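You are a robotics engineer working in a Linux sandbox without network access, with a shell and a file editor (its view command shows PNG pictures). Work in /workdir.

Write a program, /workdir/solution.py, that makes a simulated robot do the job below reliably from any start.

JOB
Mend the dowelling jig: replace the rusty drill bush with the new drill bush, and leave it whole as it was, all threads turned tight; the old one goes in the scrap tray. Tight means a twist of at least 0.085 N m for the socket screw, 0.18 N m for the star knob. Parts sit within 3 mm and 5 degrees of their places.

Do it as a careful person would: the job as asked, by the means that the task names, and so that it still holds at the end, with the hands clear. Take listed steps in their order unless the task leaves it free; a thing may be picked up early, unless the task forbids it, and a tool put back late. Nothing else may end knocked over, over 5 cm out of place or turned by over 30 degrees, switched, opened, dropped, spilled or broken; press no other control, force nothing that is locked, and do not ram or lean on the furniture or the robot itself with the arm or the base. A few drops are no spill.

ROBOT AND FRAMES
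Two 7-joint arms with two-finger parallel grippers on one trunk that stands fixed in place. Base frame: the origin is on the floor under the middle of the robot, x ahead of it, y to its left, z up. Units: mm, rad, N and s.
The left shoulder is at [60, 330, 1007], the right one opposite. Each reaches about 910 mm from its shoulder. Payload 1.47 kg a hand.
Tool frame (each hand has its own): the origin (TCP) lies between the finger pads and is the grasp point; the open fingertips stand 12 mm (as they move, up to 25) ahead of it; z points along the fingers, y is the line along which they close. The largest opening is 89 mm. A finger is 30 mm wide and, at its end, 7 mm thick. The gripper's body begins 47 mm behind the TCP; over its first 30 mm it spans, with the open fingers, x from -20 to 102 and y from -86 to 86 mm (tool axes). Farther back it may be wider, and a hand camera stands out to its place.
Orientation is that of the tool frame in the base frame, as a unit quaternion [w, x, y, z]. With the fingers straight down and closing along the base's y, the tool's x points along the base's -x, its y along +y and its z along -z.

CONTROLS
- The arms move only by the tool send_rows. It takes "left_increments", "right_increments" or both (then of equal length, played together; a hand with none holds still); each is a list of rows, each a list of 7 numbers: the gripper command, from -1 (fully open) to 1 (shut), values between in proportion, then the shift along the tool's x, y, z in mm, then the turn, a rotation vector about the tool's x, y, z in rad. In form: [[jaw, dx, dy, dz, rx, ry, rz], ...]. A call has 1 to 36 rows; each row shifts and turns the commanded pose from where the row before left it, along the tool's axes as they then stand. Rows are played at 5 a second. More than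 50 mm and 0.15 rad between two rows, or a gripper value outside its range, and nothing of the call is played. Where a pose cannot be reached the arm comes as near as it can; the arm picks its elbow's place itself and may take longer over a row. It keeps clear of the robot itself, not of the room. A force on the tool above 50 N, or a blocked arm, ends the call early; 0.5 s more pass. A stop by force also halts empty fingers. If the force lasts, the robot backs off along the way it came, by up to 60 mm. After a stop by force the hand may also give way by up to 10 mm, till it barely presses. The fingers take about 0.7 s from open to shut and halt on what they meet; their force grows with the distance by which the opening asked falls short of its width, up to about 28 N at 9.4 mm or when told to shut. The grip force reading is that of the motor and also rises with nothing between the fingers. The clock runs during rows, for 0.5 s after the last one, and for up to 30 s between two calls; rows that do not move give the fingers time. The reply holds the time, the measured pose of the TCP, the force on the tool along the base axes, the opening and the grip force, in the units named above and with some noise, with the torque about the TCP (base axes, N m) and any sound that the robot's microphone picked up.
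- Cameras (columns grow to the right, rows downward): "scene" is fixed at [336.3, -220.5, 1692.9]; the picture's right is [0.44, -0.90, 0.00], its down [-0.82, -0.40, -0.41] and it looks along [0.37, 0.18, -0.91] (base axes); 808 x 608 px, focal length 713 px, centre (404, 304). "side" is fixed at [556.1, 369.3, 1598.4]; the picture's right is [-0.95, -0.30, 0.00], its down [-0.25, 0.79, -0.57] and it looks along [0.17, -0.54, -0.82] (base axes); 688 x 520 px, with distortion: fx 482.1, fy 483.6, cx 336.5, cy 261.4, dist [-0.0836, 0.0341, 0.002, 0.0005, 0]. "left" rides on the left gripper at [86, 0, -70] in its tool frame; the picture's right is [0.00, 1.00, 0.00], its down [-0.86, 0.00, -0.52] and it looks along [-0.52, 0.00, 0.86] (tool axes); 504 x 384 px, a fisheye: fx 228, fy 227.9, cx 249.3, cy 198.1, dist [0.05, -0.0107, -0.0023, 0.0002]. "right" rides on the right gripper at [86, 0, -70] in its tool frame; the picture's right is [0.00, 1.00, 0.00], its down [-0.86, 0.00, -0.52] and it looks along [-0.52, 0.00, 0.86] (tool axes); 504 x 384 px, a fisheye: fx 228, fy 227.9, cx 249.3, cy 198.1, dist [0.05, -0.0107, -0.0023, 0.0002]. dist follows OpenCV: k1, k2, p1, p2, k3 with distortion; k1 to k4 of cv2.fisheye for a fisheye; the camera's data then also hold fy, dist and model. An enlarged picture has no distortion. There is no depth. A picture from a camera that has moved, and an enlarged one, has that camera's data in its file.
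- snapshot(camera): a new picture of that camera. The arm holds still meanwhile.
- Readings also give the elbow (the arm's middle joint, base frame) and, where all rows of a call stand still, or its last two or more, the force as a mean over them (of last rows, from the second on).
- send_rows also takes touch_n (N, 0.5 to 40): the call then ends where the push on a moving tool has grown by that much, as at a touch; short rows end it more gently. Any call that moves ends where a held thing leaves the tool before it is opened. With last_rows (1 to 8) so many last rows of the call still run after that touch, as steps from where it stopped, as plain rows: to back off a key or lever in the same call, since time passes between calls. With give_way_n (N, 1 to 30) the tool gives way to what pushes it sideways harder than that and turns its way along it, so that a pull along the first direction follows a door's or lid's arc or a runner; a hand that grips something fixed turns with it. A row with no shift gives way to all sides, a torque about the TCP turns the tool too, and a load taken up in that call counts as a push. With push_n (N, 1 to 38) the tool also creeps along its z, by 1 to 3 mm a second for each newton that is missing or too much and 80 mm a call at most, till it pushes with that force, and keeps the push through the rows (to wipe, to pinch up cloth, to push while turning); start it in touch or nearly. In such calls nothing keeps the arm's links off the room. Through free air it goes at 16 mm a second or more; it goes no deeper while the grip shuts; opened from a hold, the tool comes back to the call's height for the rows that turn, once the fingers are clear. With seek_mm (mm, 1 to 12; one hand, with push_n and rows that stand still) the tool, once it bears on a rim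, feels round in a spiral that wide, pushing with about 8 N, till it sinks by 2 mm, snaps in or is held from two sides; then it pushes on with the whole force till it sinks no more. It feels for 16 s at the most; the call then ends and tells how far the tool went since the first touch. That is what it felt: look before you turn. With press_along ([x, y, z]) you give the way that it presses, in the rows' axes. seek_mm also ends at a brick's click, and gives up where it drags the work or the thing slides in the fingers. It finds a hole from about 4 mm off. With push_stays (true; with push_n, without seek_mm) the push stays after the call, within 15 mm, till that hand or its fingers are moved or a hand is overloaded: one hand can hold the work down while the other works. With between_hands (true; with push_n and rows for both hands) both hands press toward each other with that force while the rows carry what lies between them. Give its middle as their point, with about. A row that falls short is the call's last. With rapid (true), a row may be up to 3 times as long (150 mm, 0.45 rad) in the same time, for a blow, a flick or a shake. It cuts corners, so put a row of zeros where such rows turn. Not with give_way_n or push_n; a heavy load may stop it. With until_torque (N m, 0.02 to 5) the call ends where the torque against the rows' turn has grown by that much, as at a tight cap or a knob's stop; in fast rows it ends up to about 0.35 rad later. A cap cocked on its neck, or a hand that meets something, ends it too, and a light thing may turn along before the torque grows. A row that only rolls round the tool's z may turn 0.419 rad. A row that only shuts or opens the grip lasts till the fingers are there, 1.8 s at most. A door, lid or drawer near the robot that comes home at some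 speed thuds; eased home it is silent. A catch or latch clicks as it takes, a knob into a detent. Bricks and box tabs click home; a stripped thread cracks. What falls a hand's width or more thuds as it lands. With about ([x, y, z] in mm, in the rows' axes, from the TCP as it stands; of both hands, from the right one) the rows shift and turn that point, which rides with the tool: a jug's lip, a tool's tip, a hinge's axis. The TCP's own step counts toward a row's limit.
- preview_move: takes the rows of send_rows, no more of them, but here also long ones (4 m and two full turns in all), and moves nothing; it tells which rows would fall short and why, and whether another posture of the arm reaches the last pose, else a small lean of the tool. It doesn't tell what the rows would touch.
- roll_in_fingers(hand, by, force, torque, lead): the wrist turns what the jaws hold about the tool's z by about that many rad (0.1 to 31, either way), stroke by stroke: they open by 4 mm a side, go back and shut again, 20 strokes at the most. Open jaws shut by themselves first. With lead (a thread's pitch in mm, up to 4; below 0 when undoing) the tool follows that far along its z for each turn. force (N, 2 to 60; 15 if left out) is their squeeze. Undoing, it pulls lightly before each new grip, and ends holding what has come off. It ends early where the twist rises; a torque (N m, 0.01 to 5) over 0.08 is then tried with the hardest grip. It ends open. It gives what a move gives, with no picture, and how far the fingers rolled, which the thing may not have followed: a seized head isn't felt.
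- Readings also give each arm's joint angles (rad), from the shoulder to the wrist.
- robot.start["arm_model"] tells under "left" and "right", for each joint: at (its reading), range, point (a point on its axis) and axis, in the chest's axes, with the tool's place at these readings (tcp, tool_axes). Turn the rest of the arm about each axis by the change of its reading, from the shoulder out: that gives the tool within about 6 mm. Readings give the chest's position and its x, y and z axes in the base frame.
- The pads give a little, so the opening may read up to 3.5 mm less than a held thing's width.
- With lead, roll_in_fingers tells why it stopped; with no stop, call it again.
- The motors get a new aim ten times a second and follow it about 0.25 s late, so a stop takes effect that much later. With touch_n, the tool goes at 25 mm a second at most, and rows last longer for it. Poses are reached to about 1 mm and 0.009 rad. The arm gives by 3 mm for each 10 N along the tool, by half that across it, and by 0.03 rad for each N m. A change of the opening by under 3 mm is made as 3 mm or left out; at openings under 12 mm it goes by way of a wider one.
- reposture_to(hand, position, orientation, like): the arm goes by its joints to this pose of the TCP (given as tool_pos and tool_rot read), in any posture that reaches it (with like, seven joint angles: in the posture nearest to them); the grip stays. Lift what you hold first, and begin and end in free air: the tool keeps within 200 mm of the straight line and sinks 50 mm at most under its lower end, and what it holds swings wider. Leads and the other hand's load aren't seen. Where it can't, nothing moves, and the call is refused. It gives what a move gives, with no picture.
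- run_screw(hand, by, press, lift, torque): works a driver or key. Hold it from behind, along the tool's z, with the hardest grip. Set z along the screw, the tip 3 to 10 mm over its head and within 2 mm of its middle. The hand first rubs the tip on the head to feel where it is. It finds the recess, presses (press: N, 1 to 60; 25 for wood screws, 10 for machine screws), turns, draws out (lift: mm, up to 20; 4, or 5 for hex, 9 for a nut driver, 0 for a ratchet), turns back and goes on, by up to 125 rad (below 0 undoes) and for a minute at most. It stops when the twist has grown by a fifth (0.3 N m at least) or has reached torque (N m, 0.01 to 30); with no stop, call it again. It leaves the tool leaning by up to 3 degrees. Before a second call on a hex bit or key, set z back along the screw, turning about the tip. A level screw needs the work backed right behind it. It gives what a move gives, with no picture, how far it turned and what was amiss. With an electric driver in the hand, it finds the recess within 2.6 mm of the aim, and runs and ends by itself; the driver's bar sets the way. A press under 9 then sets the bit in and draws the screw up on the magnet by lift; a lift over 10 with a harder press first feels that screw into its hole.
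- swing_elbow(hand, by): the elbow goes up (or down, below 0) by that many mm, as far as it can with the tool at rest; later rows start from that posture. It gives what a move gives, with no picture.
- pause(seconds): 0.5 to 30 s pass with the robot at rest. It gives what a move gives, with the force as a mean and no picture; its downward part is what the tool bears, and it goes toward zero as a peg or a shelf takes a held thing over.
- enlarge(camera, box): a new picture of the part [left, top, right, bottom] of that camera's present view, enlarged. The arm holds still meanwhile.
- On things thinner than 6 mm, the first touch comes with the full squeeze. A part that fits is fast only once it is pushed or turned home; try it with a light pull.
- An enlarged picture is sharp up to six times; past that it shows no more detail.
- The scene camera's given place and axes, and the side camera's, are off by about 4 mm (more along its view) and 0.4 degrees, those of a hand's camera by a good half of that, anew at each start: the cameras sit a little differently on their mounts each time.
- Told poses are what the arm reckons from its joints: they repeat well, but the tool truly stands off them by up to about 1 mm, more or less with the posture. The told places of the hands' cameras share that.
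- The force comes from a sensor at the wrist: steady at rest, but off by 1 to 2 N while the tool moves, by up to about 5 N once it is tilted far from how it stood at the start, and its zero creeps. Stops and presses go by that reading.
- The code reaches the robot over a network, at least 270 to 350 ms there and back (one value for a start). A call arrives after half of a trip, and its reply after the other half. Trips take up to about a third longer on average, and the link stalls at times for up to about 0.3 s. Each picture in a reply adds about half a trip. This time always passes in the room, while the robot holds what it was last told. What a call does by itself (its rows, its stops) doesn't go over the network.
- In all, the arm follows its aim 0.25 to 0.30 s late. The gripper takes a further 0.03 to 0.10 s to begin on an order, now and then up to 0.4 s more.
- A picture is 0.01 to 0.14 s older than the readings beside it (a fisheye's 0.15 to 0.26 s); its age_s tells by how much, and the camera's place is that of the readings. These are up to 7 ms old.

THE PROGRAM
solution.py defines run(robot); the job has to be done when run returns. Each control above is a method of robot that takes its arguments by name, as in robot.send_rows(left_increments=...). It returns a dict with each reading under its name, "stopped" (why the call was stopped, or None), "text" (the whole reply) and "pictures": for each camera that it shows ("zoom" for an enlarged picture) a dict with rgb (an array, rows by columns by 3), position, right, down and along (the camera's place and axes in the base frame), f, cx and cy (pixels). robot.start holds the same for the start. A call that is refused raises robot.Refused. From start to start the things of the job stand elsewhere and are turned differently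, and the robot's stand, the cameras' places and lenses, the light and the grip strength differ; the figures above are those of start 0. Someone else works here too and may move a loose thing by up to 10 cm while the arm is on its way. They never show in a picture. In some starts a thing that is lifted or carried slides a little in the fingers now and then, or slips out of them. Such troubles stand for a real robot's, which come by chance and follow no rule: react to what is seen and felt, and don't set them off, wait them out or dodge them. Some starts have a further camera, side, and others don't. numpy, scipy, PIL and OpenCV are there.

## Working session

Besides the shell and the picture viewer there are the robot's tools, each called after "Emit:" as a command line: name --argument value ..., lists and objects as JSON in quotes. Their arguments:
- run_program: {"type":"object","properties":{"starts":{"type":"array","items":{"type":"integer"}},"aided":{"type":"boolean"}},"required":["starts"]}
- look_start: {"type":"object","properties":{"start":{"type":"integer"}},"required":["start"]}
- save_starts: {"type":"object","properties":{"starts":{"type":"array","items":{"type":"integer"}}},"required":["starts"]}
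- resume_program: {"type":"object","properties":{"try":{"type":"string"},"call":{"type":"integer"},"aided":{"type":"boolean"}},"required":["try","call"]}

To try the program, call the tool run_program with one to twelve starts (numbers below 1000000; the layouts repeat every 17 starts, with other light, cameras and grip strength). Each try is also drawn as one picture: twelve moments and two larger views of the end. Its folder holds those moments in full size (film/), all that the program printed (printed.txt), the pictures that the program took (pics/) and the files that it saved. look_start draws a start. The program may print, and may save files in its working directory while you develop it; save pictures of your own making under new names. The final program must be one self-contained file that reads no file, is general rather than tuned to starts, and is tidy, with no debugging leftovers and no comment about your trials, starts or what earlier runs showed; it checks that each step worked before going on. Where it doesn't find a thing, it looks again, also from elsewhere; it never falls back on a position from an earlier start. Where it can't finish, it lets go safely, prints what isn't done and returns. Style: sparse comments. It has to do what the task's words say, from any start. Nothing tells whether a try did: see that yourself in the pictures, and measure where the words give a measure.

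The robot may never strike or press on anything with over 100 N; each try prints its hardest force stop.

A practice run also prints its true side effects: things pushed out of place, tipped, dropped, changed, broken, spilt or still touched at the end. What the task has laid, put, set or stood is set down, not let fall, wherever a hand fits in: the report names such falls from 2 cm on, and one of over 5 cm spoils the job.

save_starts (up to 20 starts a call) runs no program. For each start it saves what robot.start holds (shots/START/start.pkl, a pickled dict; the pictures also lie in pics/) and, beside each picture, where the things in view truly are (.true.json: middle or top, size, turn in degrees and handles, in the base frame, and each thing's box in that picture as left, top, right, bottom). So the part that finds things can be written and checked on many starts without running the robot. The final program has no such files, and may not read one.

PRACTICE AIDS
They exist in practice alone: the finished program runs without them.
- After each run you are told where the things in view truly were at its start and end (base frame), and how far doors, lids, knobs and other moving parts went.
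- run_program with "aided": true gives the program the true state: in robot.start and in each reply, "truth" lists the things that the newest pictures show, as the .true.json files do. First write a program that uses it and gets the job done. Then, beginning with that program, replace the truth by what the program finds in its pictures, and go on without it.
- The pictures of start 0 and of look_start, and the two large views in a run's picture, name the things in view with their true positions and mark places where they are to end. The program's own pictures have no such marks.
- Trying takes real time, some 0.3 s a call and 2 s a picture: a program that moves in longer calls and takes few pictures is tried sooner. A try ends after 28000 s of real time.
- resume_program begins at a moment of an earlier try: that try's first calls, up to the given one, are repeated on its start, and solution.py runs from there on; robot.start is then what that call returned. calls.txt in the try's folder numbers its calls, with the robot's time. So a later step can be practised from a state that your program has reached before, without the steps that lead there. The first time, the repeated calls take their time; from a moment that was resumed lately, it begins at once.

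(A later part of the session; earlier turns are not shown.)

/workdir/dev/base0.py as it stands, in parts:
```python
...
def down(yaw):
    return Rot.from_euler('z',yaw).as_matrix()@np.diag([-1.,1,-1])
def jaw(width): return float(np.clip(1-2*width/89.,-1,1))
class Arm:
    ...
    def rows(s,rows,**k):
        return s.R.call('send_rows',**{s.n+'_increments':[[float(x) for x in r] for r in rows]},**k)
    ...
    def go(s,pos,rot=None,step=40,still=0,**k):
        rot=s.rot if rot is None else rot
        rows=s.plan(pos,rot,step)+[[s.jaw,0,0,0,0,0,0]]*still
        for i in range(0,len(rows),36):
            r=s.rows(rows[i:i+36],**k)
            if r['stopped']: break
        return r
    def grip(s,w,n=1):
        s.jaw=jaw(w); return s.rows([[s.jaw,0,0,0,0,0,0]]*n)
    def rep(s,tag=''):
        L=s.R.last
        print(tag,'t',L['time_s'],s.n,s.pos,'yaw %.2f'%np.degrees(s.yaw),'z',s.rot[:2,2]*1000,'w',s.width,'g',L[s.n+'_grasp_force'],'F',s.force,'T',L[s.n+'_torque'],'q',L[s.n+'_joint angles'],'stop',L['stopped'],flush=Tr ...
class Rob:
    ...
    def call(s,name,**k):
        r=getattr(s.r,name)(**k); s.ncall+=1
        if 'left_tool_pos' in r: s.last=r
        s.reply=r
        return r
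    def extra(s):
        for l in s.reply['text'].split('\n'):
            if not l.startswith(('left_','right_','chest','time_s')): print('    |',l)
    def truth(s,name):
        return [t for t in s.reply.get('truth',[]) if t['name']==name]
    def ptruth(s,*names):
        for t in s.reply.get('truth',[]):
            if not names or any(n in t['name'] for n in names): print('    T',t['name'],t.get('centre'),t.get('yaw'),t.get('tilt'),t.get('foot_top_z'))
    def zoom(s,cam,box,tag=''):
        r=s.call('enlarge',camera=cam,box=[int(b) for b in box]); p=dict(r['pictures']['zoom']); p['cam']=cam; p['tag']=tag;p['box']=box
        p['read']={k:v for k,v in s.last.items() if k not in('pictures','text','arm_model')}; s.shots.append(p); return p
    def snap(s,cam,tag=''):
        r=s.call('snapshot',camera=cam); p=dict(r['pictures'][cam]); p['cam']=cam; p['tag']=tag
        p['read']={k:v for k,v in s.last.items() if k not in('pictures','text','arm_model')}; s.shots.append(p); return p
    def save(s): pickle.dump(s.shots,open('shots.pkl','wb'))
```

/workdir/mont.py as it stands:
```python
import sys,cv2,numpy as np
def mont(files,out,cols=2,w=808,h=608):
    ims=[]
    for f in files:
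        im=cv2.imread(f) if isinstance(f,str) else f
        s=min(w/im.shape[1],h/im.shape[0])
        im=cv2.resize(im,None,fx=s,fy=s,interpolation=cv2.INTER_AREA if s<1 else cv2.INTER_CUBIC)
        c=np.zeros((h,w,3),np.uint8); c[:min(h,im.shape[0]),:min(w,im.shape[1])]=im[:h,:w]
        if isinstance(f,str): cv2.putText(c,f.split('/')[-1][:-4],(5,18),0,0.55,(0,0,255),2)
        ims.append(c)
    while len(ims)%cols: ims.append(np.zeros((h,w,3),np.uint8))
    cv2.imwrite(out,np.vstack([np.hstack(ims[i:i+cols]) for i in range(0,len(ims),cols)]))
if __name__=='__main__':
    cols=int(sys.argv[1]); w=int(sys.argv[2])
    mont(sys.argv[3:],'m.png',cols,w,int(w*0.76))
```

Emit:
run_program --starts '[0]' --aided true

```text
start 0: the program ran to its end; ended at 97 s after 63 calls; force stops 0; side effects: none; picture: runs/003_start0/film.png
truly, at the start (base frame, mm): dowelling jig body middle [637.0, -106.0, 782.0], turned -43.0 degrees; drill bush middle [607.0, -91.0, 779.0], turned -43.0 degrees; drill bush middle [662.0, 167.0, 769.0], turned -64.0 degrees; drill bush middle [654.0, -135.0, 779.0], turned -43.0 degrees; keeper plate middle [637.0, -106.0, 792.0], turned -43.0 degrees; stop bar middle [649.0, -93.0, 801.0], turned -43.0 degrees; socket screw middle [589.0, -74.0, 786.0], turned -43.0 degrees; socket screw middle [672.0, -152.0, 786.0], turned -43.0 degrees; star knob middle [649.0, -93.0, 820.0], turned -43.0 degrees; rusty drill bush middle [630.0, -113.0, 779.0], turned -43.0 degrees; scrap tray top [790.0, -350.0, 753.0], turned -90.0 degrees; tee handle hex key middle [633.0, -349.0, 810.0], turned -90.0 degrees; jig repair job board middle [705.0, -100.0, 767.0], turned -90.0 degrees
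truly, at the end (base frame, mm): dowelling jig body middle [637.0, -106.0, 782.0], turned -43.0 degrees; drill bush middle [607.0, -91.0, 779.0], turned -43.0 degrees; drill bush middle [662.0, 167.0, 769.0], turned -64.0 degrees; drill bush middle [654.0, -135.0, 779.0], turned -43.0 degrees; keeper plate middle [637.0, -106.0, 792.0], turned -43.0 degrees; stop bar middle [649.0, -93.0, 801.0], turned -43.0 degrees; socket screw middle [589.0, -74.0, 786.0], turned -43.0 degrees; socket screw middle [672.0, -152.0, 786.0], turned -43.0 degrees; star knob middle [649.0, -93.0, 820.0], turned -43.0 degrees; rusty drill bush middle [630.0, -113.0, 779.0], turned -43.0 degrees; scrap tray top [790.0, -350.0, 753.0], turned -90.0 degrees; jig repair job board middle [705.0, -100.0, 767.0], turned -90.0 degrees; tee handle hex key middle [633.0, -349.0, 810.0], turned -90.0 degrees; scrap tray middle [790.0, -350.0, 760.0], turned -90.0 degrees; care kit job board middle [705.0, -155.0, 540.0], turned -90.0 degrees; dowelling jig leaflet middle [1015.0, -93.0, 873.0], turned -94.0 degrees
got
    | right joints allow a turn about the tool's z of: [5.76, -0.349]
    | stopped in row 9 (right hand): the force on the tool changed by as much as was asked; the commanded pose now lies on the row's line, as far along as the tool got
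pause t 73.8 right [ 740.1 -230.5  773.9] yaw 0.23 z [0. 0.] w 9.9 g 0.1 F [ 0.04 -0.59 -0.03] T [0.06, 0.01, 0.01] q [2.831, -1.22, -2.204, 1.033, -0.916, 1.265, -2.642] stop None
up t 74.9 right [ 740.2 -230.2  788.9] yaw -0.34 z [-2.01 -1.99] w 9.9 g 0.1 F [ 0.2 -0.4 -1. ] T [0.06, 0.04, 0.0] q [2.831, -1.201, -2.192, 1.025, -0.909, 1.293, -2.639] stop None
grip 0 t 76.6 right [ 740.3 -229.2  790.1] yaw -0.34 z [0. 0.] w 0.0 g 22.9 F [ 0.2  -0.29 -0.51] T [0.04, 0.02, 0.01] q [2.833, -1.199, -2.19, 1.025, -0.909, 1.293, -2.637] stop None
touch t 80.4 right [ 739.5 -230.8  773. ] yaw 0.23 z [0. 0.] w 0.0 g 21.5 F [ 0.6 -0.3  0.1] T [0.06, 0.1, 0.0] q [2.826, -1.223, -2.196, 1.037, -0.927, 1.267, -2.639] stop stopped in row 10 (right hand): the force on the tool changed by as much as was asked; the commanded pose now lies on the row's line, as far along as the tool got
    | right joints allow a turn about the tool's z of: [5.76, -0.349]
    | stopped in row 10 (right hand): the force on the tool changed by as much as was asked; the commanded pose now lies on the row's line, as far along as the tool got
pause t 81.8 right [ 739.5 -230.8  773. ] yaw 0.23 z [0. 0.] w 0.0 g 22.1 F [ 0.5  -0.32 -0.04] T [0.03, 0.08, 0.01] q [2.826, -1.222, -2.196, 1.037, -0.927, 1.267, -2.639] stop None
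up t 82.8 right [ 740.3 -230.2  789.7] yaw -0.23 z [-2. -2.] w 0.0 g 22.7 F [ 0.4 -0.2 -0.8] T [0.03, 0.06, 0.0] q [2.831, -1.204, -2.183, 1.021, -0.918, 1.299, -2.637] stop None
over t 88.7 right [ 636.9 -105.8  900.6] yaw -43.07 z [-2.99  3.33] w 88.7 g 0.2 F [ 0.3 -0.1 -0.4] T [0.02, 0.05, 0.01] q [2.829, -0.827, -2.119, 1.417, -0.707, 1.293, -1.634] stop None
    | right joints allow a turn about the tool's z of: [4.712, -1.571]
over t 91.1 right [ 637.6 -105.7  860.2] yaw -42.96 z [ 1.13 -2.59] w 88.7 g 0.0 F [ 0.3 -0.2  0.1] T [0.02, 0.05, 0.01] q [2.831, -0.876, -2.143, 1.463, -0.763, 1.22, -1.602] stop None
    | right joints allow a turn about the tool's z of: [4.712, -1.571]
over t 95.5 right [ 637.1 -106.7  859.5] yaw -132.97 z [-1.83 -0.8 ] w 88.7 g 0.1 F [ 0.2 -0.1  0. ] T [0.02, 0.04, 0.01] q [2.896, -0.805, -2.274, 1.477, -0.641, 1.164, -0.091] stop None
    | right joints allow a turn about the tool's z of: [3.142, -3.142]
```

```bash
cd /workdir; d=$(ls -d runs/* | tail -1); ls $d $d/pics; cut -c1-260 $d/printed.txt
```

```text
runs/003_start0:
calls.txt
film
film.png
pics
printed.txt
shots.pkl
solution.py

runs/003_start0/pics:
000_left.json
000_left.png
000_right.json
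000_right.png
000_scene.json
000_scene.png
000_side.json
000_side.png
011_right.json
011_right.png
025_right.json
025_right.png
046_right.json
046_right.png
066_right.json
066_right.png
071_right.json
071_right.png
072_zoom.json
072_zoom.png
074_right.json
074_right.png
075_zoom.json
075_zoom.png
078_right.json
078_right.png
079_zoom.json
079_zoom.png
go t 2.8 right [ 699.9 -230.8  900.6] yaw -0.00 z [-4.  0.] w 88.7 g 0.0 F [-0.1  0.   0.2] T [0.02, -0.03, -0.01] q [2.726, -0.911, -2.166, 1.227, -0.731, 1.361, -2.634] stop None
    | right joints allow a turn about the tool's z of: [5.934, -0.524]
go t 3.8 right [ 700.3 -229.9  899.8] yaw -0.00 z [0. 0.] w 88.7 g 0.1 F [-0.3 -0.6 -0.1] T [0.09, -0.04, 0.0] q [2.726, -0.911, -2.166, 1.229, -0.735, 1.358, -2.632] stop None
go t 5.7 right [ 740.7 -229.5  799.7] yaw -0.00 z [0. 0.] w 88.7 g 0.1 F [ 0.6  -0.35 -0.53] T [-0.02, 0.0, -0.01] q [2.852, -1.162, -2.243, 1.023, -0.846, 1.286, -2.662] stop None
grip 89 t 7.1 right [ 740.5 -229.2  799.7] yaw -0.00 z [0. 0.] w 88.7 g 0.0 F [-0.06  0.07 -0.32] T [-0.01, -0.01, 0.0] q [2.852, -1.162, -2.243, 1.025, -0.846, 1.286, -2.662] stop None
touch t 13.3 right [ 739.9 -229.8  761. ] yaw -0.00 z [0. 0.] w 88.7 g 0.1 F [ 0.1 -0.4 -0.1] T [0.06, -0.01, 0.0] q [2.861, -1.206, -2.288, 1.038, -0.85, 1.215, -2.658] stop stopped in row 21 (right hand): the force on the tool changed by as much as was asked
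    | right joints allow a turn about the tool's z of: [5.76, -0.349]
    | stopped in row 21 (right hand): the force on the tool changed by as much as was asked; the commanded pose now lies on the row's line, as far along as the tool got
pause t 14.7 right [ 739.9 -229.8  761. ] yaw -0.00 z [0. 0.] w 88.7 g 0.5 F [ 0.   -0.61 -0.1 ] T [0.05, 0.01, 0.01] q [2.861, -1.206, -2.288, 1.04, -0.85, 1.215, -2.658] stop None
up t 15.8 right [ 740.  -229.8  790.8] yaw -0.00 z [4. 0.] w 88.7 g 0.1 F [ 0.3  0.  -0.3] T [0.03, 0.03, -0.01] q [2.85, -1.164, -2.26, 1.042, -0.84, 1.257, -2.658] stop None
grip 70 t 18.0 right [ 739.7 -229.9  790. ] yaw -0.11 z [ 4. -0.] w 70.1 g 0.0 F [ 0.39 -0.07 -0.25] T [-0.01, 0.05, 0.0] q [2.848, -1.164, -2.26, 1.044, -0.841, 1.257, -2.658] stop None
touch t 23.1 right [ 739.9 -230.2  767.5] yaw -0.11 z [ 2. -0.] w 70.1 g 0.3 F [ 0.  -0.6 -0.1] T [0.07, 0.01, 0.01] q [2.85, -1.201, -2.269, 1.044, -0.862, 1.227, -2.651] stop stopped in row 17 (right hand): the force on the tool changed by as much as was ask
    | right joints allow a turn about the tool's z of: [5.76, -0.349]
    | stopped in row 17 (right hand): the force on the tool changed by as much as was asked; the commanded pose now lies on the row's line, as far along as the tool got
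pause t 24.5 right [ 740.  -230.2  767.5] yaw -0.11 z [ 4. -0.] w 70.1 g 0.7 F [-0.14 -0.78 -0.21] T [0.1, 0.0, 0.01] q [2.85, -1.201, -2.269, 1.045, -0.862, 1.225, -2.651] stop None
up t 25.7 right [ 740.2 -230.1  790.2] yaw -0.12 z [-4. -4.] w 70.1 g 0.0 F [ 0.2 -0.4 -0.1] T [0.07, 0.03, 0.0] q [2.855, -1.176, -2.25, 1.021, -0.852, 1.278, -2.66] stop None
grip 52 t 27.4 right [ 740.2 -229.8  790.1] yaw 0.23 z [-6.   -0.01] w 52.1 g 0.0 F [ 0.21 -0.34 -0.24] T [0.07, 0.02, 0.01] q [2.855, -1.178, -2.248, 1.018, -0.85, 1.281, -2.667] stop None
touch t 31.8 right [ 740.3 -230.4  771.4] yaw 0.23 z [2. 2.] w 52.1 g 0.3 F [ 0.4 -0.4  0.1] T [0.06, 0.06, 0.0] q [2.845, -1.203, -2.25, 1.038, -0.873, 1.239, -2.656] stop stopped in row 13 (right hand): the force on the tool changed by as much as was asked; 
    | right joints allow a turn about the tool's z of: [5.76, -0.349]
    | stopped in row 13 (right hand): the force on the tool changed by as much as was asked; the commanded pose now lies on the row's line, as far along as the tool got
pause t 33.2 right [ 740.3 -230.4  771.4] yaw 0.23 z [1.99 4.  ] w 52.1 g 0.2 F [ 0.15 -0.5  -0.03] T [0.04, 0.04, -0.01] q [2.845, -1.203, -2.25, 1.038, -0.873, 1.239, -2.656] stop None
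up t 34.4 right [ 740.4 -229.8  790. ] yaw -0.23 z [-2.02 -8.  ] w 52.1 g 0.1 F [ 0.5 -0.4  0. ] T [0.06, 0.07, -0.01] q [2.852, -1.18, -2.239, 1.021, -0.867, 1.281, -2.649] stop None
grip 40 t 36.5 right [ 740.3 -229.8  790. ] yaw -0.23 z [-2.02 -8.  ] w 40.0 g 0.0 F [ 0.4  -0.35 -0.07] T [0.03, 0.07, 0.0] q [2.852, -1.18, -2.239, 1.021, -0.867, 1.281, -2.649] stop None
touch t 40.4 right [ 739.9 -230.3  773. ] yaw -0.34 z [2.01 3.99] w 40.0 g 0.0 F [0.5 0.1 0.1] T [0.0, 0.06, 0.01] q [2.838, -1.203, -2.239, 1.044, -0.881, 1.243, -2.642] stop stopped in row 10 (right hand): the force on the tool changed by as much as was aske
    | right joints allow a turn about the tool's z of: [5.76, -0.349]
    | stopped in row 10 (right hand): the force on the tool changed by as much as was asked; the commanded pose now lies on the row's line, as far along as the tool got
pause t 41.8 right [ 739.9 -230.3  773. ] yaw -0.34 z [2.01 3.99] w 40.0 g 0.0 F [ 0.41 -0.19 -0.12] T [0.04, 0.03, 0.0] q [2.838, -1.203, -2.239, 1.044, -0.881, 1.243, -2.642] stop None
up t 42.9 right [ 739.9 -230.2  789.1] yaw 0.23 z [-2. -0.] w 40.0 g 0.0 F [ 0.6 -0.7 -0.1] T [0.1, 0.07, 0.0] q [2.841, -1.185, -2.225, 1.03, -0.874, 1.279, -2.656] stop None
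grip 30 t 44.5 right [ 739.6 -229.5  790.1] yaw 0.23 z [-2. -0.] w 30.1 g 0.0 F [ 0.32 -0.3  -0.18] T [0.06, 0.08, 0.01] q [2.841, -1.183, -2.224, 1.031, -0.874, 1.279, -2.655] stop None
touch t 48.4 right [ 740.1 -230.3  773.7] yaw 0.23 z [-2. -0.] w 30.1 g 0.4 F [-0.3 -0.5  0. ] T [0.06, -0.02, 0.0] q [2.841, -1.21, -2.231, 1.031, -0.89, 1.258, -2.651] stop stopped in row 10 (right hand): the force on the tool changed by as much as was asked
    | right joints allow a turn about the tool's z of: [5.76, -0.349]
    | stopped in row 10 (right hand): the force on the tool changed by as much as was asked; the commanded pose now lies on the row's line, as far along as the tool got
pause t 49.8 right [ 740.1 -230.2  773.7] yaw 0.23 z [-2. -0.] w 30.1 g 0.0 F [-0.15 -0.62 -0.17] T [0.09, -0.01, 0.0] q [2.841, -1.21, -2.231, 1.03, -0.89, 1.258, -2.651] stop None
up t 50.8 right [ 739.8 -230.   789.3] yaw -0.23 z [ 2. -0.] w 30.1 g 0.2 F [ 0.  -0.5 -0.4] T [0.1, 0.0, 0.01] q [2.836, -1.187, -2.217, 1.035, -0.885, 1.278, -2.642] stop None
grip 20 t 52.5 right [ 740.  -229.8  790. ] yaw -0.23 z [ 4.   -0.01] w 20.1 g 0.1 F [ 0.14 -0.41 -0.26] T [0.04, 0.03, 0.0] q [2.834, -1.185, -2.215, 1.037, -0.885, 1.276, -2.641] stop None
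touch t 56.1 right [ 740.  -230.2  773.9] yaw 0.23 z [0. 0.] w 20.1 g 0.0 F [0.5 0.  0.4] T [0.0, 0.07, 0.0] q [2.836, -1.211, -2.22, 1.037, -0.901, 1.257, -2.646] stop stopped in row 9 (right hand): the force on the tool changed by as much as was asked; the c
    | right joints allow a turn about the tool's z of: [5.76, -0.349]
    | stopped in row 9 (right hand): the force on the tool changed by as much as was asked; the commanded pose now lies on the row's line, as far along as the tool got
pause t 57.5 right [ 740.  -230.2  773.9] yaw 0.23 z [2. 0.] w 20.1 g 0.0 F [ 0.51 -0.17  0.18] T [0.02, 0.04, 0.0] q [2.836, -1.211, -2.22, 1.037, -0.901, 1.257, -2.646] stop None
up t 58.7 right [ 740.4 -229.6  790. ] yaw -0.34 z [0. 0.] w 20.1 g 0.0 F [ 0.3 -0.5  0.1] T [0.07, 0.04, 0.0] q [2.836, -1.192, -2.208, 1.028, -0.892, 1.285, -2.641] stop None
grip 14 t 60.9 right [ 740.3 -229.6  789.8] yaw -0.34 z [0. 0.] w 13.9 g 0.0 F [ 0.37 -0.35 -0.03] T [0.05, 0.04, -0.01] q [2.836, -1.192, -2.208, 1.026, -0.892, 1.286, -2.641] stop None
touch t 64.6 right [ 739.9 -230.1  774.3] yaw 0.23 z [0. 0.] w 13.9 g 0.0 F [ 0.3 -0.7  0.4] T [0.1, 0.04, 0.01] q [2.834, -1.215, -2.213, 1.035, -0.909, 1.262, -2.644] stop stopped in row 9 (right hand): the force on the tool changed by as much as was asked; 
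    | right joints allow a turn about the tool's z of: [5.76, -0.349]
    | stopped in row 9 (right hand): the force on the tool changed by as much as was asked; the commanded pose now lies on the row's line, as far along as the tool got
pause t 66.0 right [ 739.9 -230.1  774.3] yaw 0.23 z [0. 0.] w 13.9 g 0.1 F [ 0.36 -0.64  0.24] T [0.06, 0.04, 0.0] q [2.834, -1.215, -2.213, 1.035, -0.909, 1.262, -2.644] stop None
up t 67.0 right [ 739.6 -230.4  789.2] yaw -0.34 z [0. 0.] w 13.9 g 0.0 F [ 0.3 -0.4 -0.3] T [0.06, 0.04, 0.0] q [2.829, -1.194, -2.199, 1.033, -0.901, 1.286, -2.637] stop None
grip 10 t 68.7 right [ 739.7 -230.   789.6] yaw -0.34 z [0. 0.] w 9.9 g 0.1 F [ 0.41 -0.26 -0.34] T [0.04, 0.07, 0.0] q [2.831, -1.194, -2.199, 1.033, -0.901, 1.286, -2.637] stop None
touch t 72.5 right [ 740.  -230.5  773.9] yaw 0.23 z [0. 0.] w 9.9 g 0.0 F [ 0.  -0.6  0.2] T [0.09, 0.03, 0.0] q [2.831, -1.22, -2.204, 1.033, -0.916, 1.265, -2.642] stop stopped in row 9 (right hand): the force on the tool changed by as much as was asked; th
    | right joints allow a turn about the tool's z of: [5.76, -0.349]
    | stopped in row 9 (right hand): the force on the tool changed by as much as was asked; the commanded pose now lies on the row's line, as far along as the tool got
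pause t 73.8 right [ 740.1 -230.5  773.9] yaw 0.23 z [0. 0.] w 9.9 g 0.1 F [ 0.04 -0.59 -0.03] T [0.06, 0.01, 0.01] q [2.831, -1.22, -2.204, 1.033, -0.916, 1.265, -2.642] stop None
up t 74.9 right [ 740.2 -230.2  788.9] yaw -0.34 z [-2.01 -1.99] w 9.9 g 0.1 F [ 0.2 -0.4 -1. ] T [0.06, 0.04, 0.0] q [2.831, -1.201, -2.192, 1.025, -0.909, 1.293, -2.639] stop None
grip 0 t 76.6 right [ 740.3 -229.2  790.1] yaw -0.34 z [0. 0.] w 0.0 g 22.9 F [ 0.2  -0.29 -0.51] T [0.04, 0.02, 0.01] q [2.833, -1.199, -2.19, 1.025, -0.909, 1.293, -2.637] stop None
touch t 80.4 right [ 739.5 -230.8  773. ] yaw 0.23 z [0. 0.] w 0.0 g 21.5 F [ 0.6 -0.3  0.1] T [0.06, 0.1, 0.0] q [2.826, -1.223, -2.196, 1.037, -0.927, 1.267, -2.639] stop stopped in row 10 (right hand): the force on the tool changed by as much as was asked; 
    | right joints allow a turn about the tool's z of: [5.76, -0.349]
    | stopped in row 10 (right hand): the force on the tool changed by as much as was asked; the commanded pose now lies on the row's line, as far along as the tool got
pause t 81.8 right [ 739.5 -230.8  773. ] yaw 0.23 z [0. 0.] w 0.0 g 22.1 F [ 0.5  -0.32 -0.04] T [0.03, 0.08, 0.01] q [2.826, -1.222, -2.196, 1.037, -0.927, 1.267, -2.639] stop None
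up t 82.8 right [ 740.3 -230.2  789.7] yaw -0.23 z [-2. -2.] w 0.0 g 22.7 F [ 0.4 -0.2 -0.8] T [0.03, 0.06, 0.0] q [2.831, -1.204, -2.183, 1.021, -0.918, 1.299, -2.637] stop None
over t 88.7 right [ 636.9 -105.8  900.6] yaw -43.07 z [-2.99  3.33] w 88.7 g 0.2 F [ 0.3 -0.1 -0.4] T [0.02, 0.05, 0.01] q [2.829, -0.827, -2.119, 1.417, -0.707, 1.293, -1.634] stop None
    | right joints allow a turn about the tool's z of: [4.712, -1.571]
over t 91.1 right [ 637.6 -105.7  860.2] yaw -42.96 z [ 1.13 -2.59] w 88.7 g 0.0 F [ 0.3 -0.2  0.1] T [0.02, 0.05, 0.01] q [2.831, -0.876, -2.143, 1.463, -0.763, 1.22, -1.602] stop None
    | right joints allow a turn about the tool's z of: [4.712, -1.571]
over t 95.5 right [ 637.1 -106.7  859.5] yaw -132.97 z [-1.83 -0.8 ] w 88.7 g 0.1 F [ 0.2 -0.1  0. ] T [0.02, 0.04, 0.01] q [2.896, -0.805, -2.274, 1.477, -0.641, 1.164, -0.091] stop None
    | right joints allow a turn about the tool's z of: [3.142, -3.142]
```

```bash
cd /workdir; python3 mont.py 3 640 runs/003_start0/pics/0{11,46,66,71,74,78}_right.png runs/003_start0/pics/07*_zoom.png; cat runs/003_start0/pics/075_zoom.json runs/003_start0/pics/074_right.json
```

```text
{"position": [573.6, -46.1, 930.4], "right": [0.6813, 0.7321, -0.0026], "down": [0.6259, -0.5806, 0.5206], "along": [0.3797, -0.3562, -0.8538], "f": 393.9, "cx": 250.2, "cy": 258.8, "age_s": 0.176}{"position": [573.6, -46.1, 930.3], "right": [0.6813, 0.7321, -0.0026], "down": [0.626, -0.5807, 0.5205], "along": [0.3795, -0.3562, -0.8539], "f": 228.0, "cx": 249.3, "cy": 198.1, "fy": 227.9, "dist": [0.05, -0.0107, -0.0023, 0.0002], "model": "fisheye", "age_s": 0.171}
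```

View /workdir/m.png

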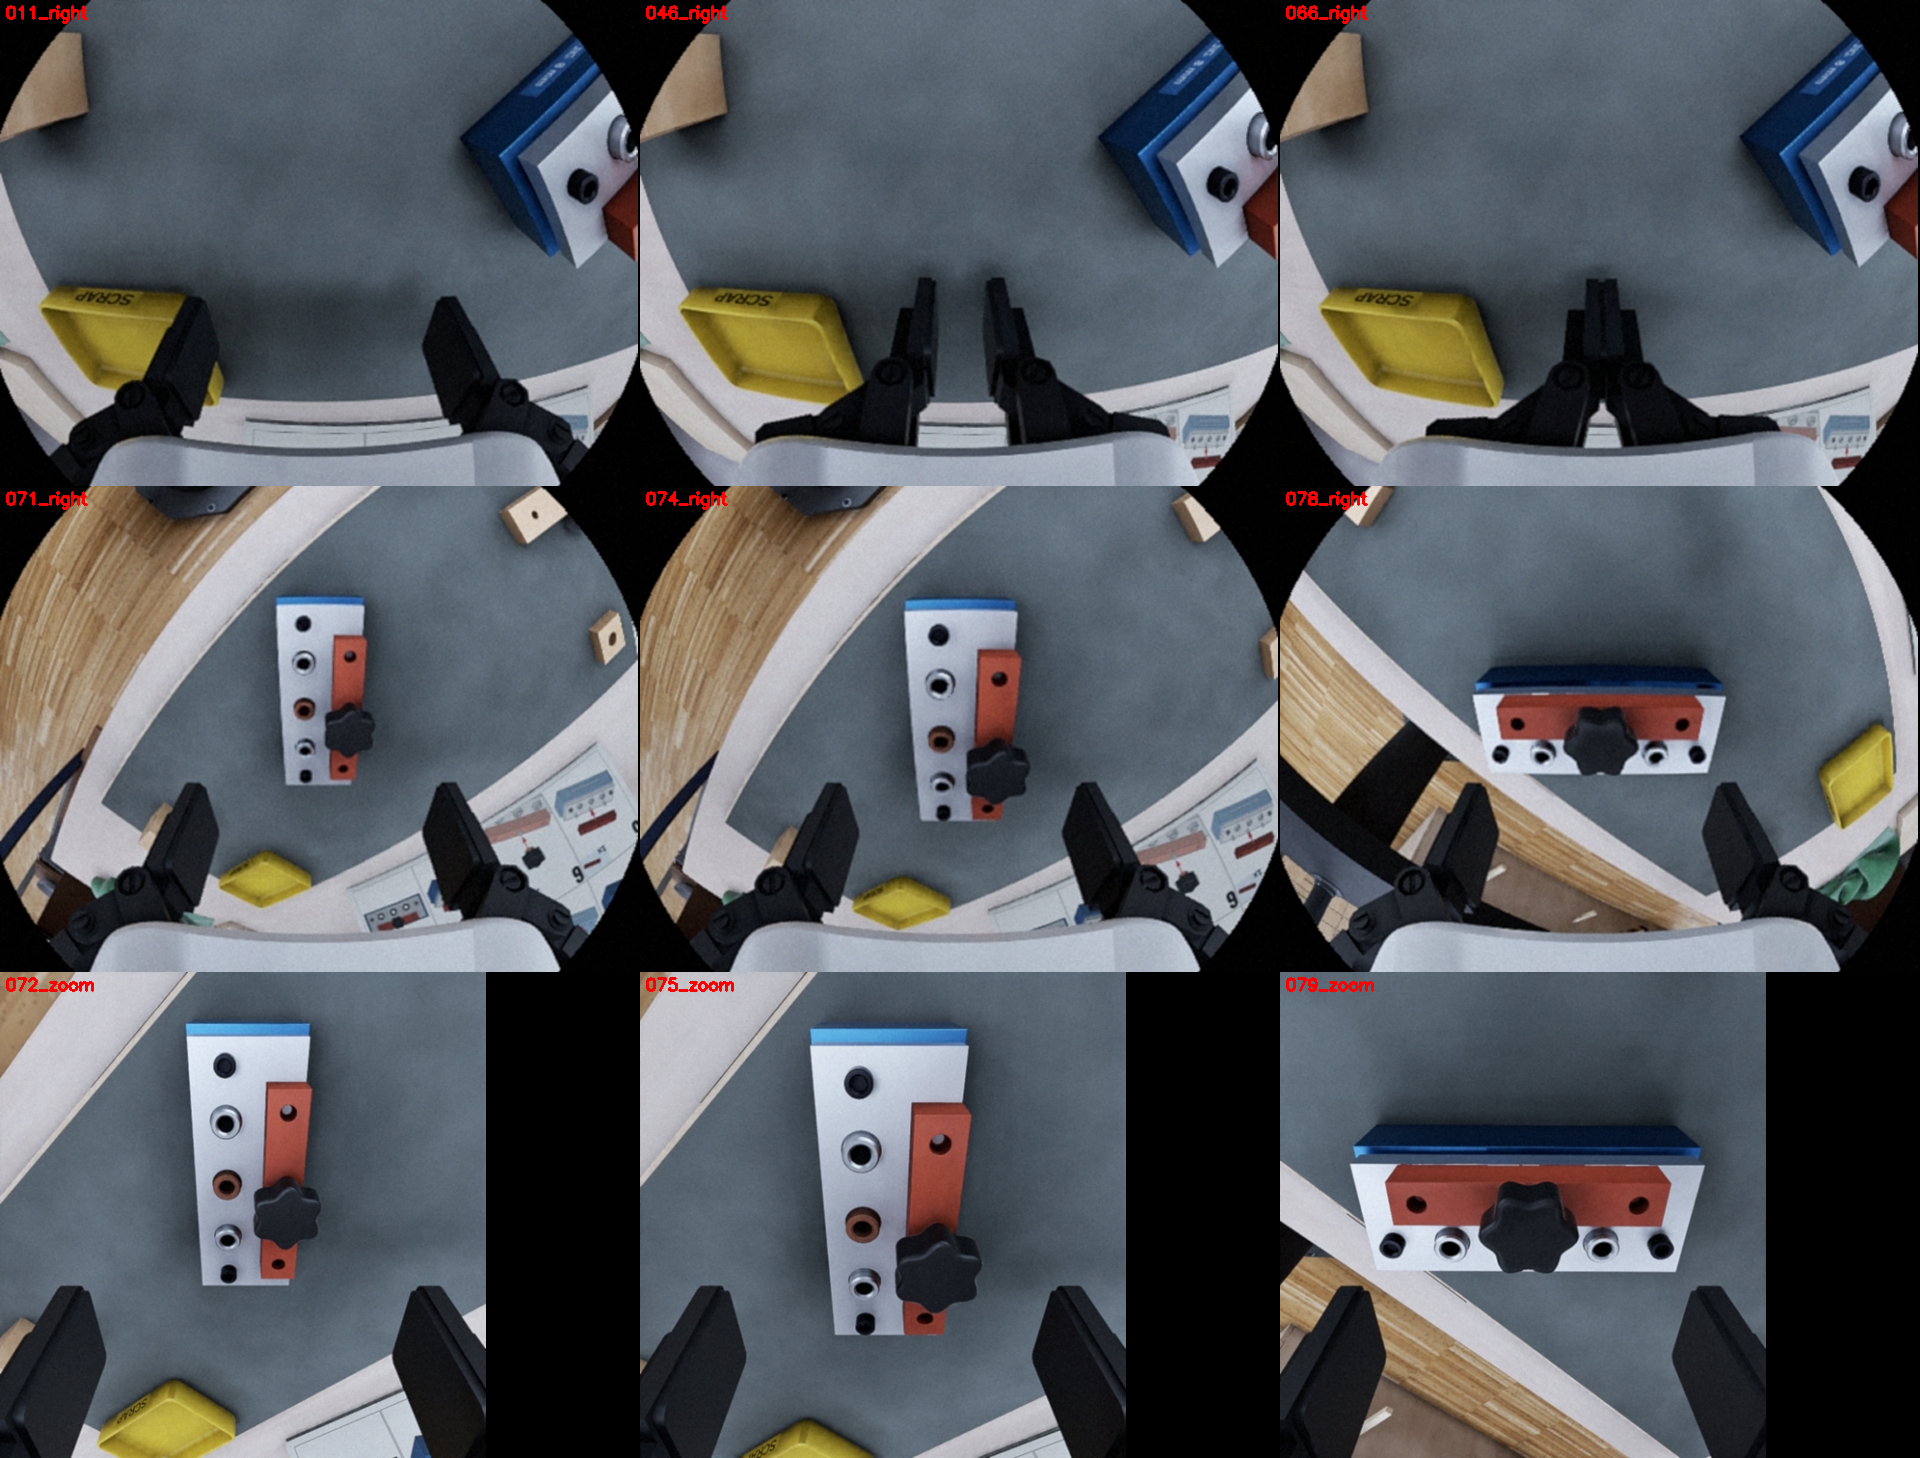

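```bash
cd /workdir/dev; cat > e2.py <<'E'
def run(robot):
    R=Rob(robot); a=R.right
    yaw=np.radians(-43)
    a.jaw=jaw(45)
    a.go([649,-93.2,880],down(yaw),still=1); a.rep('over'); R.extra()
    a.go([649,-93.2,841],down(yaw),step=10,still=1); a.rep('at'); R.extra()
    R.snap('right')
    for i in range(3):
        R.call('roll_in_fingers',hand='right',by=-20,force=30,lead=-1,torque=0.6); a.rep('roll'); R.extra(); R.ptruth('knob','body')
        R.snap('right'); R.ptruth('knob','body')
        if 'come off' in R.last['text'] or R.last['right_grasp_force']>8: break
    R.save()
E
cat base0.py e2.py > ../solution.py
```

```text
(no output)
```

Emit:
run_program --starts '[0]' --aided true

```text
start 0: the program ran to its end; ended at 192 s after 9 calls; force stops 0; side effects: jig knob is still touched; picture: runs/004_start0/film.png
truly, at the start (base frame, mm): dowelling jig body middle [637.0, -106.0, 782.0], turned -43.0 degrees; drill bush middle [607.0, -91.0, 779.0], turned -43.0 degrees; drill bush middle [662.0, 167.0, 769.0], turned -64.0 degrees; drill bush middle [654.0, -135.0, 779.0], turned -43.0 degrees; keeper plate middle [637.0, -106.0, 792.0], turned -43.0 degrees; stop bar middle [649.0, -93.0, 801.0], turned -43.0 degrees; socket screw middle [589.0, -74.0, 786.0], turned -43.0 degrees; socket screw middle [672.0, -152.0, 786.0], turned -43.0 degrees; star knob middle [649.0, -93.0, 820.0], turned -43.0 degrees; rusty drill bush middle [630.0, -113.0, 779.0], turned -43.0 degrees; scrap tray top [790.0, -350.0, 753.0], turned -90.0 degrees; tee handle hex key middle [633.0, -349.0, 810.0], turned -90.0 degrees; jig repair job board middle [705.0, -100.0, 767.0], turned -90.0 degrees
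truly, at the end (base frame, mm): dowelling jig body middle [638.0, -105.0, 782.0], turned -43.0 degrees; drill bush middle [607.0, -91.0, 779.0], turned -43.0 degrees; drill bush middle [662.0, 167.0, 769.0], turned -64.0 degrees; drill bush middle [654.0, -134.0, 779.0], turned -43.0 degrees; keeper plate middle [638.0, -105.0, 792.0], turned -43.0 degrees; stop bar middle [649.0, -93.0, 801.0], turned -43.0 degrees; socket screw middle [589.0, -74.0, 786.0], turned -43.0 degrees; socket screw middle [673.0, -151.0, 786.0], turned -43.0 degrees; star knob middle [649.0, -92.0, 831.0], turned 17.0 degrees; rusty drill bush middle [631.0, -113.0, 779.0], turned -43.0 degrees; scrap tray top [790.0, -350.0, 753.0], turned -90.0 degrees; jig repair job board middle [705.0, -100.0, 767.0], turned -90.0 degrees; tee handle hex key middle [633.0, -349.0, 810.0], turned -90.0 degrees; scrap tray middle [790.0, -350.0, 760.0], turned -90.0 degrees; care kit job board middle [705.0, -155.0, 540.0], turned -90.0 degrees; dowelling jig leaflet middle [1015.0, -93.0, 873.0], turned -94.0 degrees
over t 3.0 right [648.8 -93.9 879.7] yaw -42.82 z [-0.73 -1.86] w 45.3 g 0.0 F [ 0.2 -0.7 -0.2] T [0.1, 0.04, 0.0] q [0.976, 0.852, -0.911, 1.356, 0.674, 1.255, -2.367] stop None
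    | right joints allow a turn about the tool's z of: [5.585, -0.873]
at t 4.8 right [649.2 -92.9 840.7] yaw -43.33 z [-0.74 -1.86] w 45.3 g 0.0 F [ 0.9 -0.3  0.1] T [0.05, 0.14, 0.0] q [0.965, 0.892, -0.869, 1.395, 0.696, 1.176, -2.372] stop None
    | right joints allow a turn about the tool's z of: [5.585, -0.873]
roll t 67.2 right [648.9 -93.2 843.8] yaw -13.21 z [-5.13 -9.48] w 41.5 g 0.0 F [ 0.35 -0.21 -0.29] T [0.03, 0.03, 0.0] q [0.258, 0.696, 0.173, 1.417, -0.138, 1.047, -2.45] stop None
    | fingers rolled: -13.09
    | strokes: 5
    T dowelling jig body [637.0, -106.0, 782.0] -43.0 0 [749.0, 816.0]
    T star knob [649.0, -93.0, 822.0] -13.0 0 [811.0, 833.0]
    T dowelling jig body [637.0, -106.0, 782.0] -43.0 0 [749.0, 816.0]
    T star knob [649.0, -93.0, 822.0] -13.0 0 [811.0, 833.0]
roll t 131.1 right [649.3 -93.2 846.4] yaw 6.88 z [-0.48  7.99] w 41.5 g 0.0 F [ 0.2  -0.54  0.03] T [0.04, 0.07, 0.0] q [0.01, 0.744, 0.515, 1.421, -0.379, 1.073, -2.67] stop None
    | fingers rolled: -12.915
    | strokes: 5
    T dowelling jig body [638.0, -106.0, 782.0] -43.0 0 [749.0, 816.0]
    T star knob [649.0, -93.0, 824.0] 6.0 0 [813.0, 835.0]
    T dowelling jig body [638.0, -106.0, 782.0] -43.0 0 [749.0, 816.0]
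    T star knob [649.0, -93.0, 824.0] 6.0 0 [813.0, 835.0]
roll t 191.4 right [648.2 -92.7 854.9] yaw 17.25 z [1.08 6.23] w 27.6 g 28.2 F [ 0.5 -0.3 -0.2] T [0.04, 0.09, 0.0] q [-0.056, 0.761, 0.621, 1.412, -0.459, 1.11, -2.806] stop it has come off its thread and is still held
    | fingers rolled: -12.741
    | strokes: 5
    | stopped: it has come off its thread and is still held
    T dowelling jig body [638.0, -105.0, 782.0] -43.0 0 [749.0, 816.0]
    T star knob [649.0, -92.0, 831.0] 17.0 1 [820.0, 843.0]
    T dowelling jig body [638.0, -105.0, 782.0] -43.0 0 [749.0, 816.0]
    T star knob [649.0, -92.0, 831.0] 17.0 1 [820.0, 842.0]
```

```bash
cd /workdir; d=$(ls -d runs/* | tail -1); ls $d/pics; cat $d/calls.txt
```

```text
000_left.json
000_left.png
000_right.json
000_right.png
000_scene.json
000_scene.png
000_side.json
000_side.png
003_right.json
003_right.png
007_right.json
007_right.png
010_right.json
010_right.png
013_right.json
013_right.png
1 3.0 s send_rows
2 4.8 s send_rows
3 5.2 s snapshot
4 67.2 s roll_in_fingers
5 67.5 s snapshot
6 131.1 s roll_in_fingers
7 131.4 s snapshot
8 191.4 s roll_in_fingers
9 191.7 s snapshot
```

```bash
cd /workdir/dev; cat > e3.py <<'E'
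def run(robot):
    R=Rob(robot); a=R.right
    yaw=np.radians(-43)
    a.jaw=jaw(22)
    P=np.array([672.2,-152.2,0])
    a.go(P+[0,0,850],down(yaw),still=1); a.rep('over'); R.extra()
    a.go(P+[0,0,818.8],down(yaw),step=10,still=1); a.rep('at')
    a.go(P+[0,0,818.8],down(yaw),step=10,still=1); a.rep('at')
    R.zoom('right',[200,170,300,270])
    a.grip(0,1); a.rep('grip')
    R.zoom('right',[200,170,300,270])
    def sc():
        t=[t for t in R.truth('socket screw') if t['centre'][1]<-120]
        print('      ',[(x['centre'],x['yaw']) for x in t],[(x['centre'],x['yaw']) for x in R.truth('dowelling jig body')])
    for d in [0.02]*5+[-0.02]*14+[-0.1]*3+[-0.4]*2+[0.4]*2+[0.1]*3+[0.02]*14:
        a.rows([[1,0,0,0,0,0,d]]); L=R.last
        print('%.2f'%d,L['time_s'],'yaw %.1f'%np.degrees(a.yaw),L['right_torque'],a.force,a.width,L['right_grasp_force'],end=''); sc()
    R.zoom('right',[200,170,300,270])
    R.save()
E
cat base0.py e3.py > ../solution.py
```

```text
(no output)
```

Emit:
run_program --starts '[0]' --aided true

```text
start 0: the program ran to its end; ended at 55 s after 50 calls; force stops 0; side effects: jig screw1 is still touched; picture: runs/005_start0/film.png
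truly, at the start (base frame, mm): dowelling jig body middle [637.0, -106.0, 782.0], turned -43.0 degrees; drill bush middle [607.0, -91.0, 779.0], turned -43.0 degrees; drill bush middle [662.0, 167.0, 769.0], turned -64.0 degrees; drill bush middle [654.0, -135.0, 779.0], turned -43.0 degrees; keeper plate middle [637.0, -106.0, 792.0], turned -43.0 degrees; stop bar middle [649.0, -93.0, 801.0], turned -43.0 degrees; socket screw middle [589.0, -74.0, 786.0], turned -43.0 degrees; socket screw middle [672.0, -152.0, 786.0], turned -43.0 degrees; star knob middle [649.0, -93.0, 820.0], turned -43.0 degrees; rusty drill bush middle [630.0, -113.0, 779.0], turned -43.0 degrees; scrap tray top [790.0, -350.0, 753.0], turned -90.0 degrees; tee handle hex key middle [633.0, -349.0, 810.0], turned -90.0 degrees; jig repair job board middle [705.0, -100.0, 767.0], turned -90.0 degrees
truly, at the end (base frame, mm): dowelling jig body middle [638.0, -105.0, 782.0], turned -42.0 degrees; drill bush middle [608.0, -91.0, 779.0], turned -42.0 degrees; drill bush middle [662.0, 167.0, 769.0], turned -64.0 degrees; drill bush middle [655.0, -134.0, 779.0], turned -42.0 degrees; keeper plate middle [638.0, -105.0, 792.0], turned -42.0 degrees; stop bar middle [650.0, -92.0, 801.0], turned -42.0 degrees; socket screw middle [589.0, -74.0, 786.0], turned -42.0 degrees; socket screw middle [674.0, -151.0, 786.0], turned -42.0 degrees; star knob middle [650.0, -92.0, 820.0], turned -42.0 degrees; rusty drill bush middle [632.0, -112.0, 779.0], turned -42.0 degrees; scrap tray top [791.0, -350.0, 753.0], turned -90.0 degrees; jig repair job board middle [706.0, -100.0, 767.0], turned -90.0 degrees; tee handle hex key middle [634.0, -349.0, 810.0], turned -90.0 degrees; scrap tray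 middle [791.0, -350.0, 760.0], turned -90.0 degrees; care kit job board middle [705.0, -155.0, 540.0], turned -90.0 degrees; dowelling jig leaflet middle [1015.0, -93.0, 873.0], turned -94.0 degrees

0.40 36.5 yaw -15.1 [0.05, 0.08, 0.0] [ 0.5 -1.5 18.9] 0.0 22.2       [([674.0, -151.0, 786.0], -19.0)] [([638.0, -105.0, 782.0], -42.0)]
0.10 37.6 yaw -21.1 [0.04, 0.12, 0.01] [-1.4 -2.  19.2] 0.0 21.6       [([674.0, -151.0, 786.0], -25.0)] [([638.0, -105.0, 782.0], -42.0)]
0.10 38.6 yaw -26.6 [0.04, 0.04, 0.02] [-1.7 -1.9 19. ] 0.0 21.9       [([674.0, -151.0, 786.0], -30.0)] [([638.0, -105.0, 782.0], -42.0)]
0.10 39.7 yaw -32.4 [0.01, 0.13, 0.04] [-3.4 -2.5 19.5] 0.0 22.3       [([674.0, -151.0, 786.0], -36.0)] [([638.0, -105.0, 782.0], -42.0)]
0.02 40.7 yaw -33.5 [0.04, 0.14, 0.02] [-4.  -2.9 19.4] 0.0 21.5       [([674.0, -151.0, 786.0], -36.0)] [([638.0, -105.0, 782.0], -42.0)]
0.02 41.8 yaw -34.7 [0.06, 0.05, 0.02] [-4.3 -2.6 19.4] 0.0 21.7       [([674.0, -151.0, 786.0], -37.0)] [([638.0, -105.0, 782.0], -42.0)]
0.02 42.9 yaw -35.6 [-0.01, 0.11, 0.02] [-4.9 -1.7 19.5] 0.0 21.8       [([674.0, -151.0, 786.0], -37.0)] [([638.0, -105.0, 782.0], -42.0)]
0.02 43.9 yaw -36.8 [0.03, 0.08, 0.02] [-1.8 -0.4 18.6] 0.0 22.3       [([674.0, -151.0, 786.0], -38.0)] [([638.0, -105.0, 782.0], -42.0)]
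0.02 45.0 yaw -38.3 [0.04, 0.2, 0.04] [-3.4 -2.  19.2] 0.0 21.5       [([674.0, -151.0, 786.0], -39.0)] [([638.0, -105.0, 782.0], -42.0)]
0.02 46.1 yaw -39.3 [-0.02, 0.15, 0.0] [-4.5 -2.2 19.7] 0.0 22.1       [([674.0, -151.0, 786.0], -40.0)] [([638.0, -105.0, 782.0], -42.0)]
0.02 47.2 yaw -40.2 [0.1, 0.12, 0.02] [-1.8 -1.2 18.6] 0.0 22.3       [([674.0, -151.0, 786.0], -40.0)] [([638.0, -105.0, 782.0], -42.0)]
0.02 48.2 yaw -41.6 [0.01, 0.06, 0.05] [-2.  -1.  18.4] 0.0 22.2       [([674.0, -151.0, 786.0], -40.0)] [([638.0, -105.0, 782.0], -42.0)]
0.02 49.3 yaw -42.7 [0.07, 0.08, 0.01] [-1.9 -1.1 18.7] 0.0 22.0       [([674.0, -151.0, 786.0], -41.0)] [([638.0, -105.0, 782.0], -42.0)]
0.02 50.3 yaw -43.8 [0.08, 0.14, 0.03] [-1.3 -1.3 18.2] 0.0 22.5       [([674.0, -151.0, 786.0], -41.0)] [([638.0, -105.0, 782.0], -42.0)]
0.02 51.4 yaw -44.8 [0.06, 0.07, 0.03] [-2.2 -1.1 18.4] 0.0 22.5       [([674.0, -151.0, 786.0], -41.0)] [([638.0, -105.0, 782.0], -42.0)]
0.02 52.5 yaw -46.2 [0.07, 0.07, 0.04] [-3.1 -1.3 20.4] 0.0 22.2       [([674.0, -151.0, 786.0], -42.0)] [([638.0, -105.0, 782.0], -42.0)]
0.02 53.5 yaw -47.3 [0.07, 0.1, 0.02] [-2.  -1.1 18.7] 0.0 22.4       [([674.0, -151.0, 786.0], -42.0)] [([638.0, -105.0, 782.0], -42.0)]
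0.02 54.6 yaw -48.3 [0.06, 0.09, 0.02] [-2.2 -0.9 19. ] 0.0 21.8       [([674.0, -151.0, 786.0], -42.0)] [([638.0, -105.0, 782.0], -42.0)]
```

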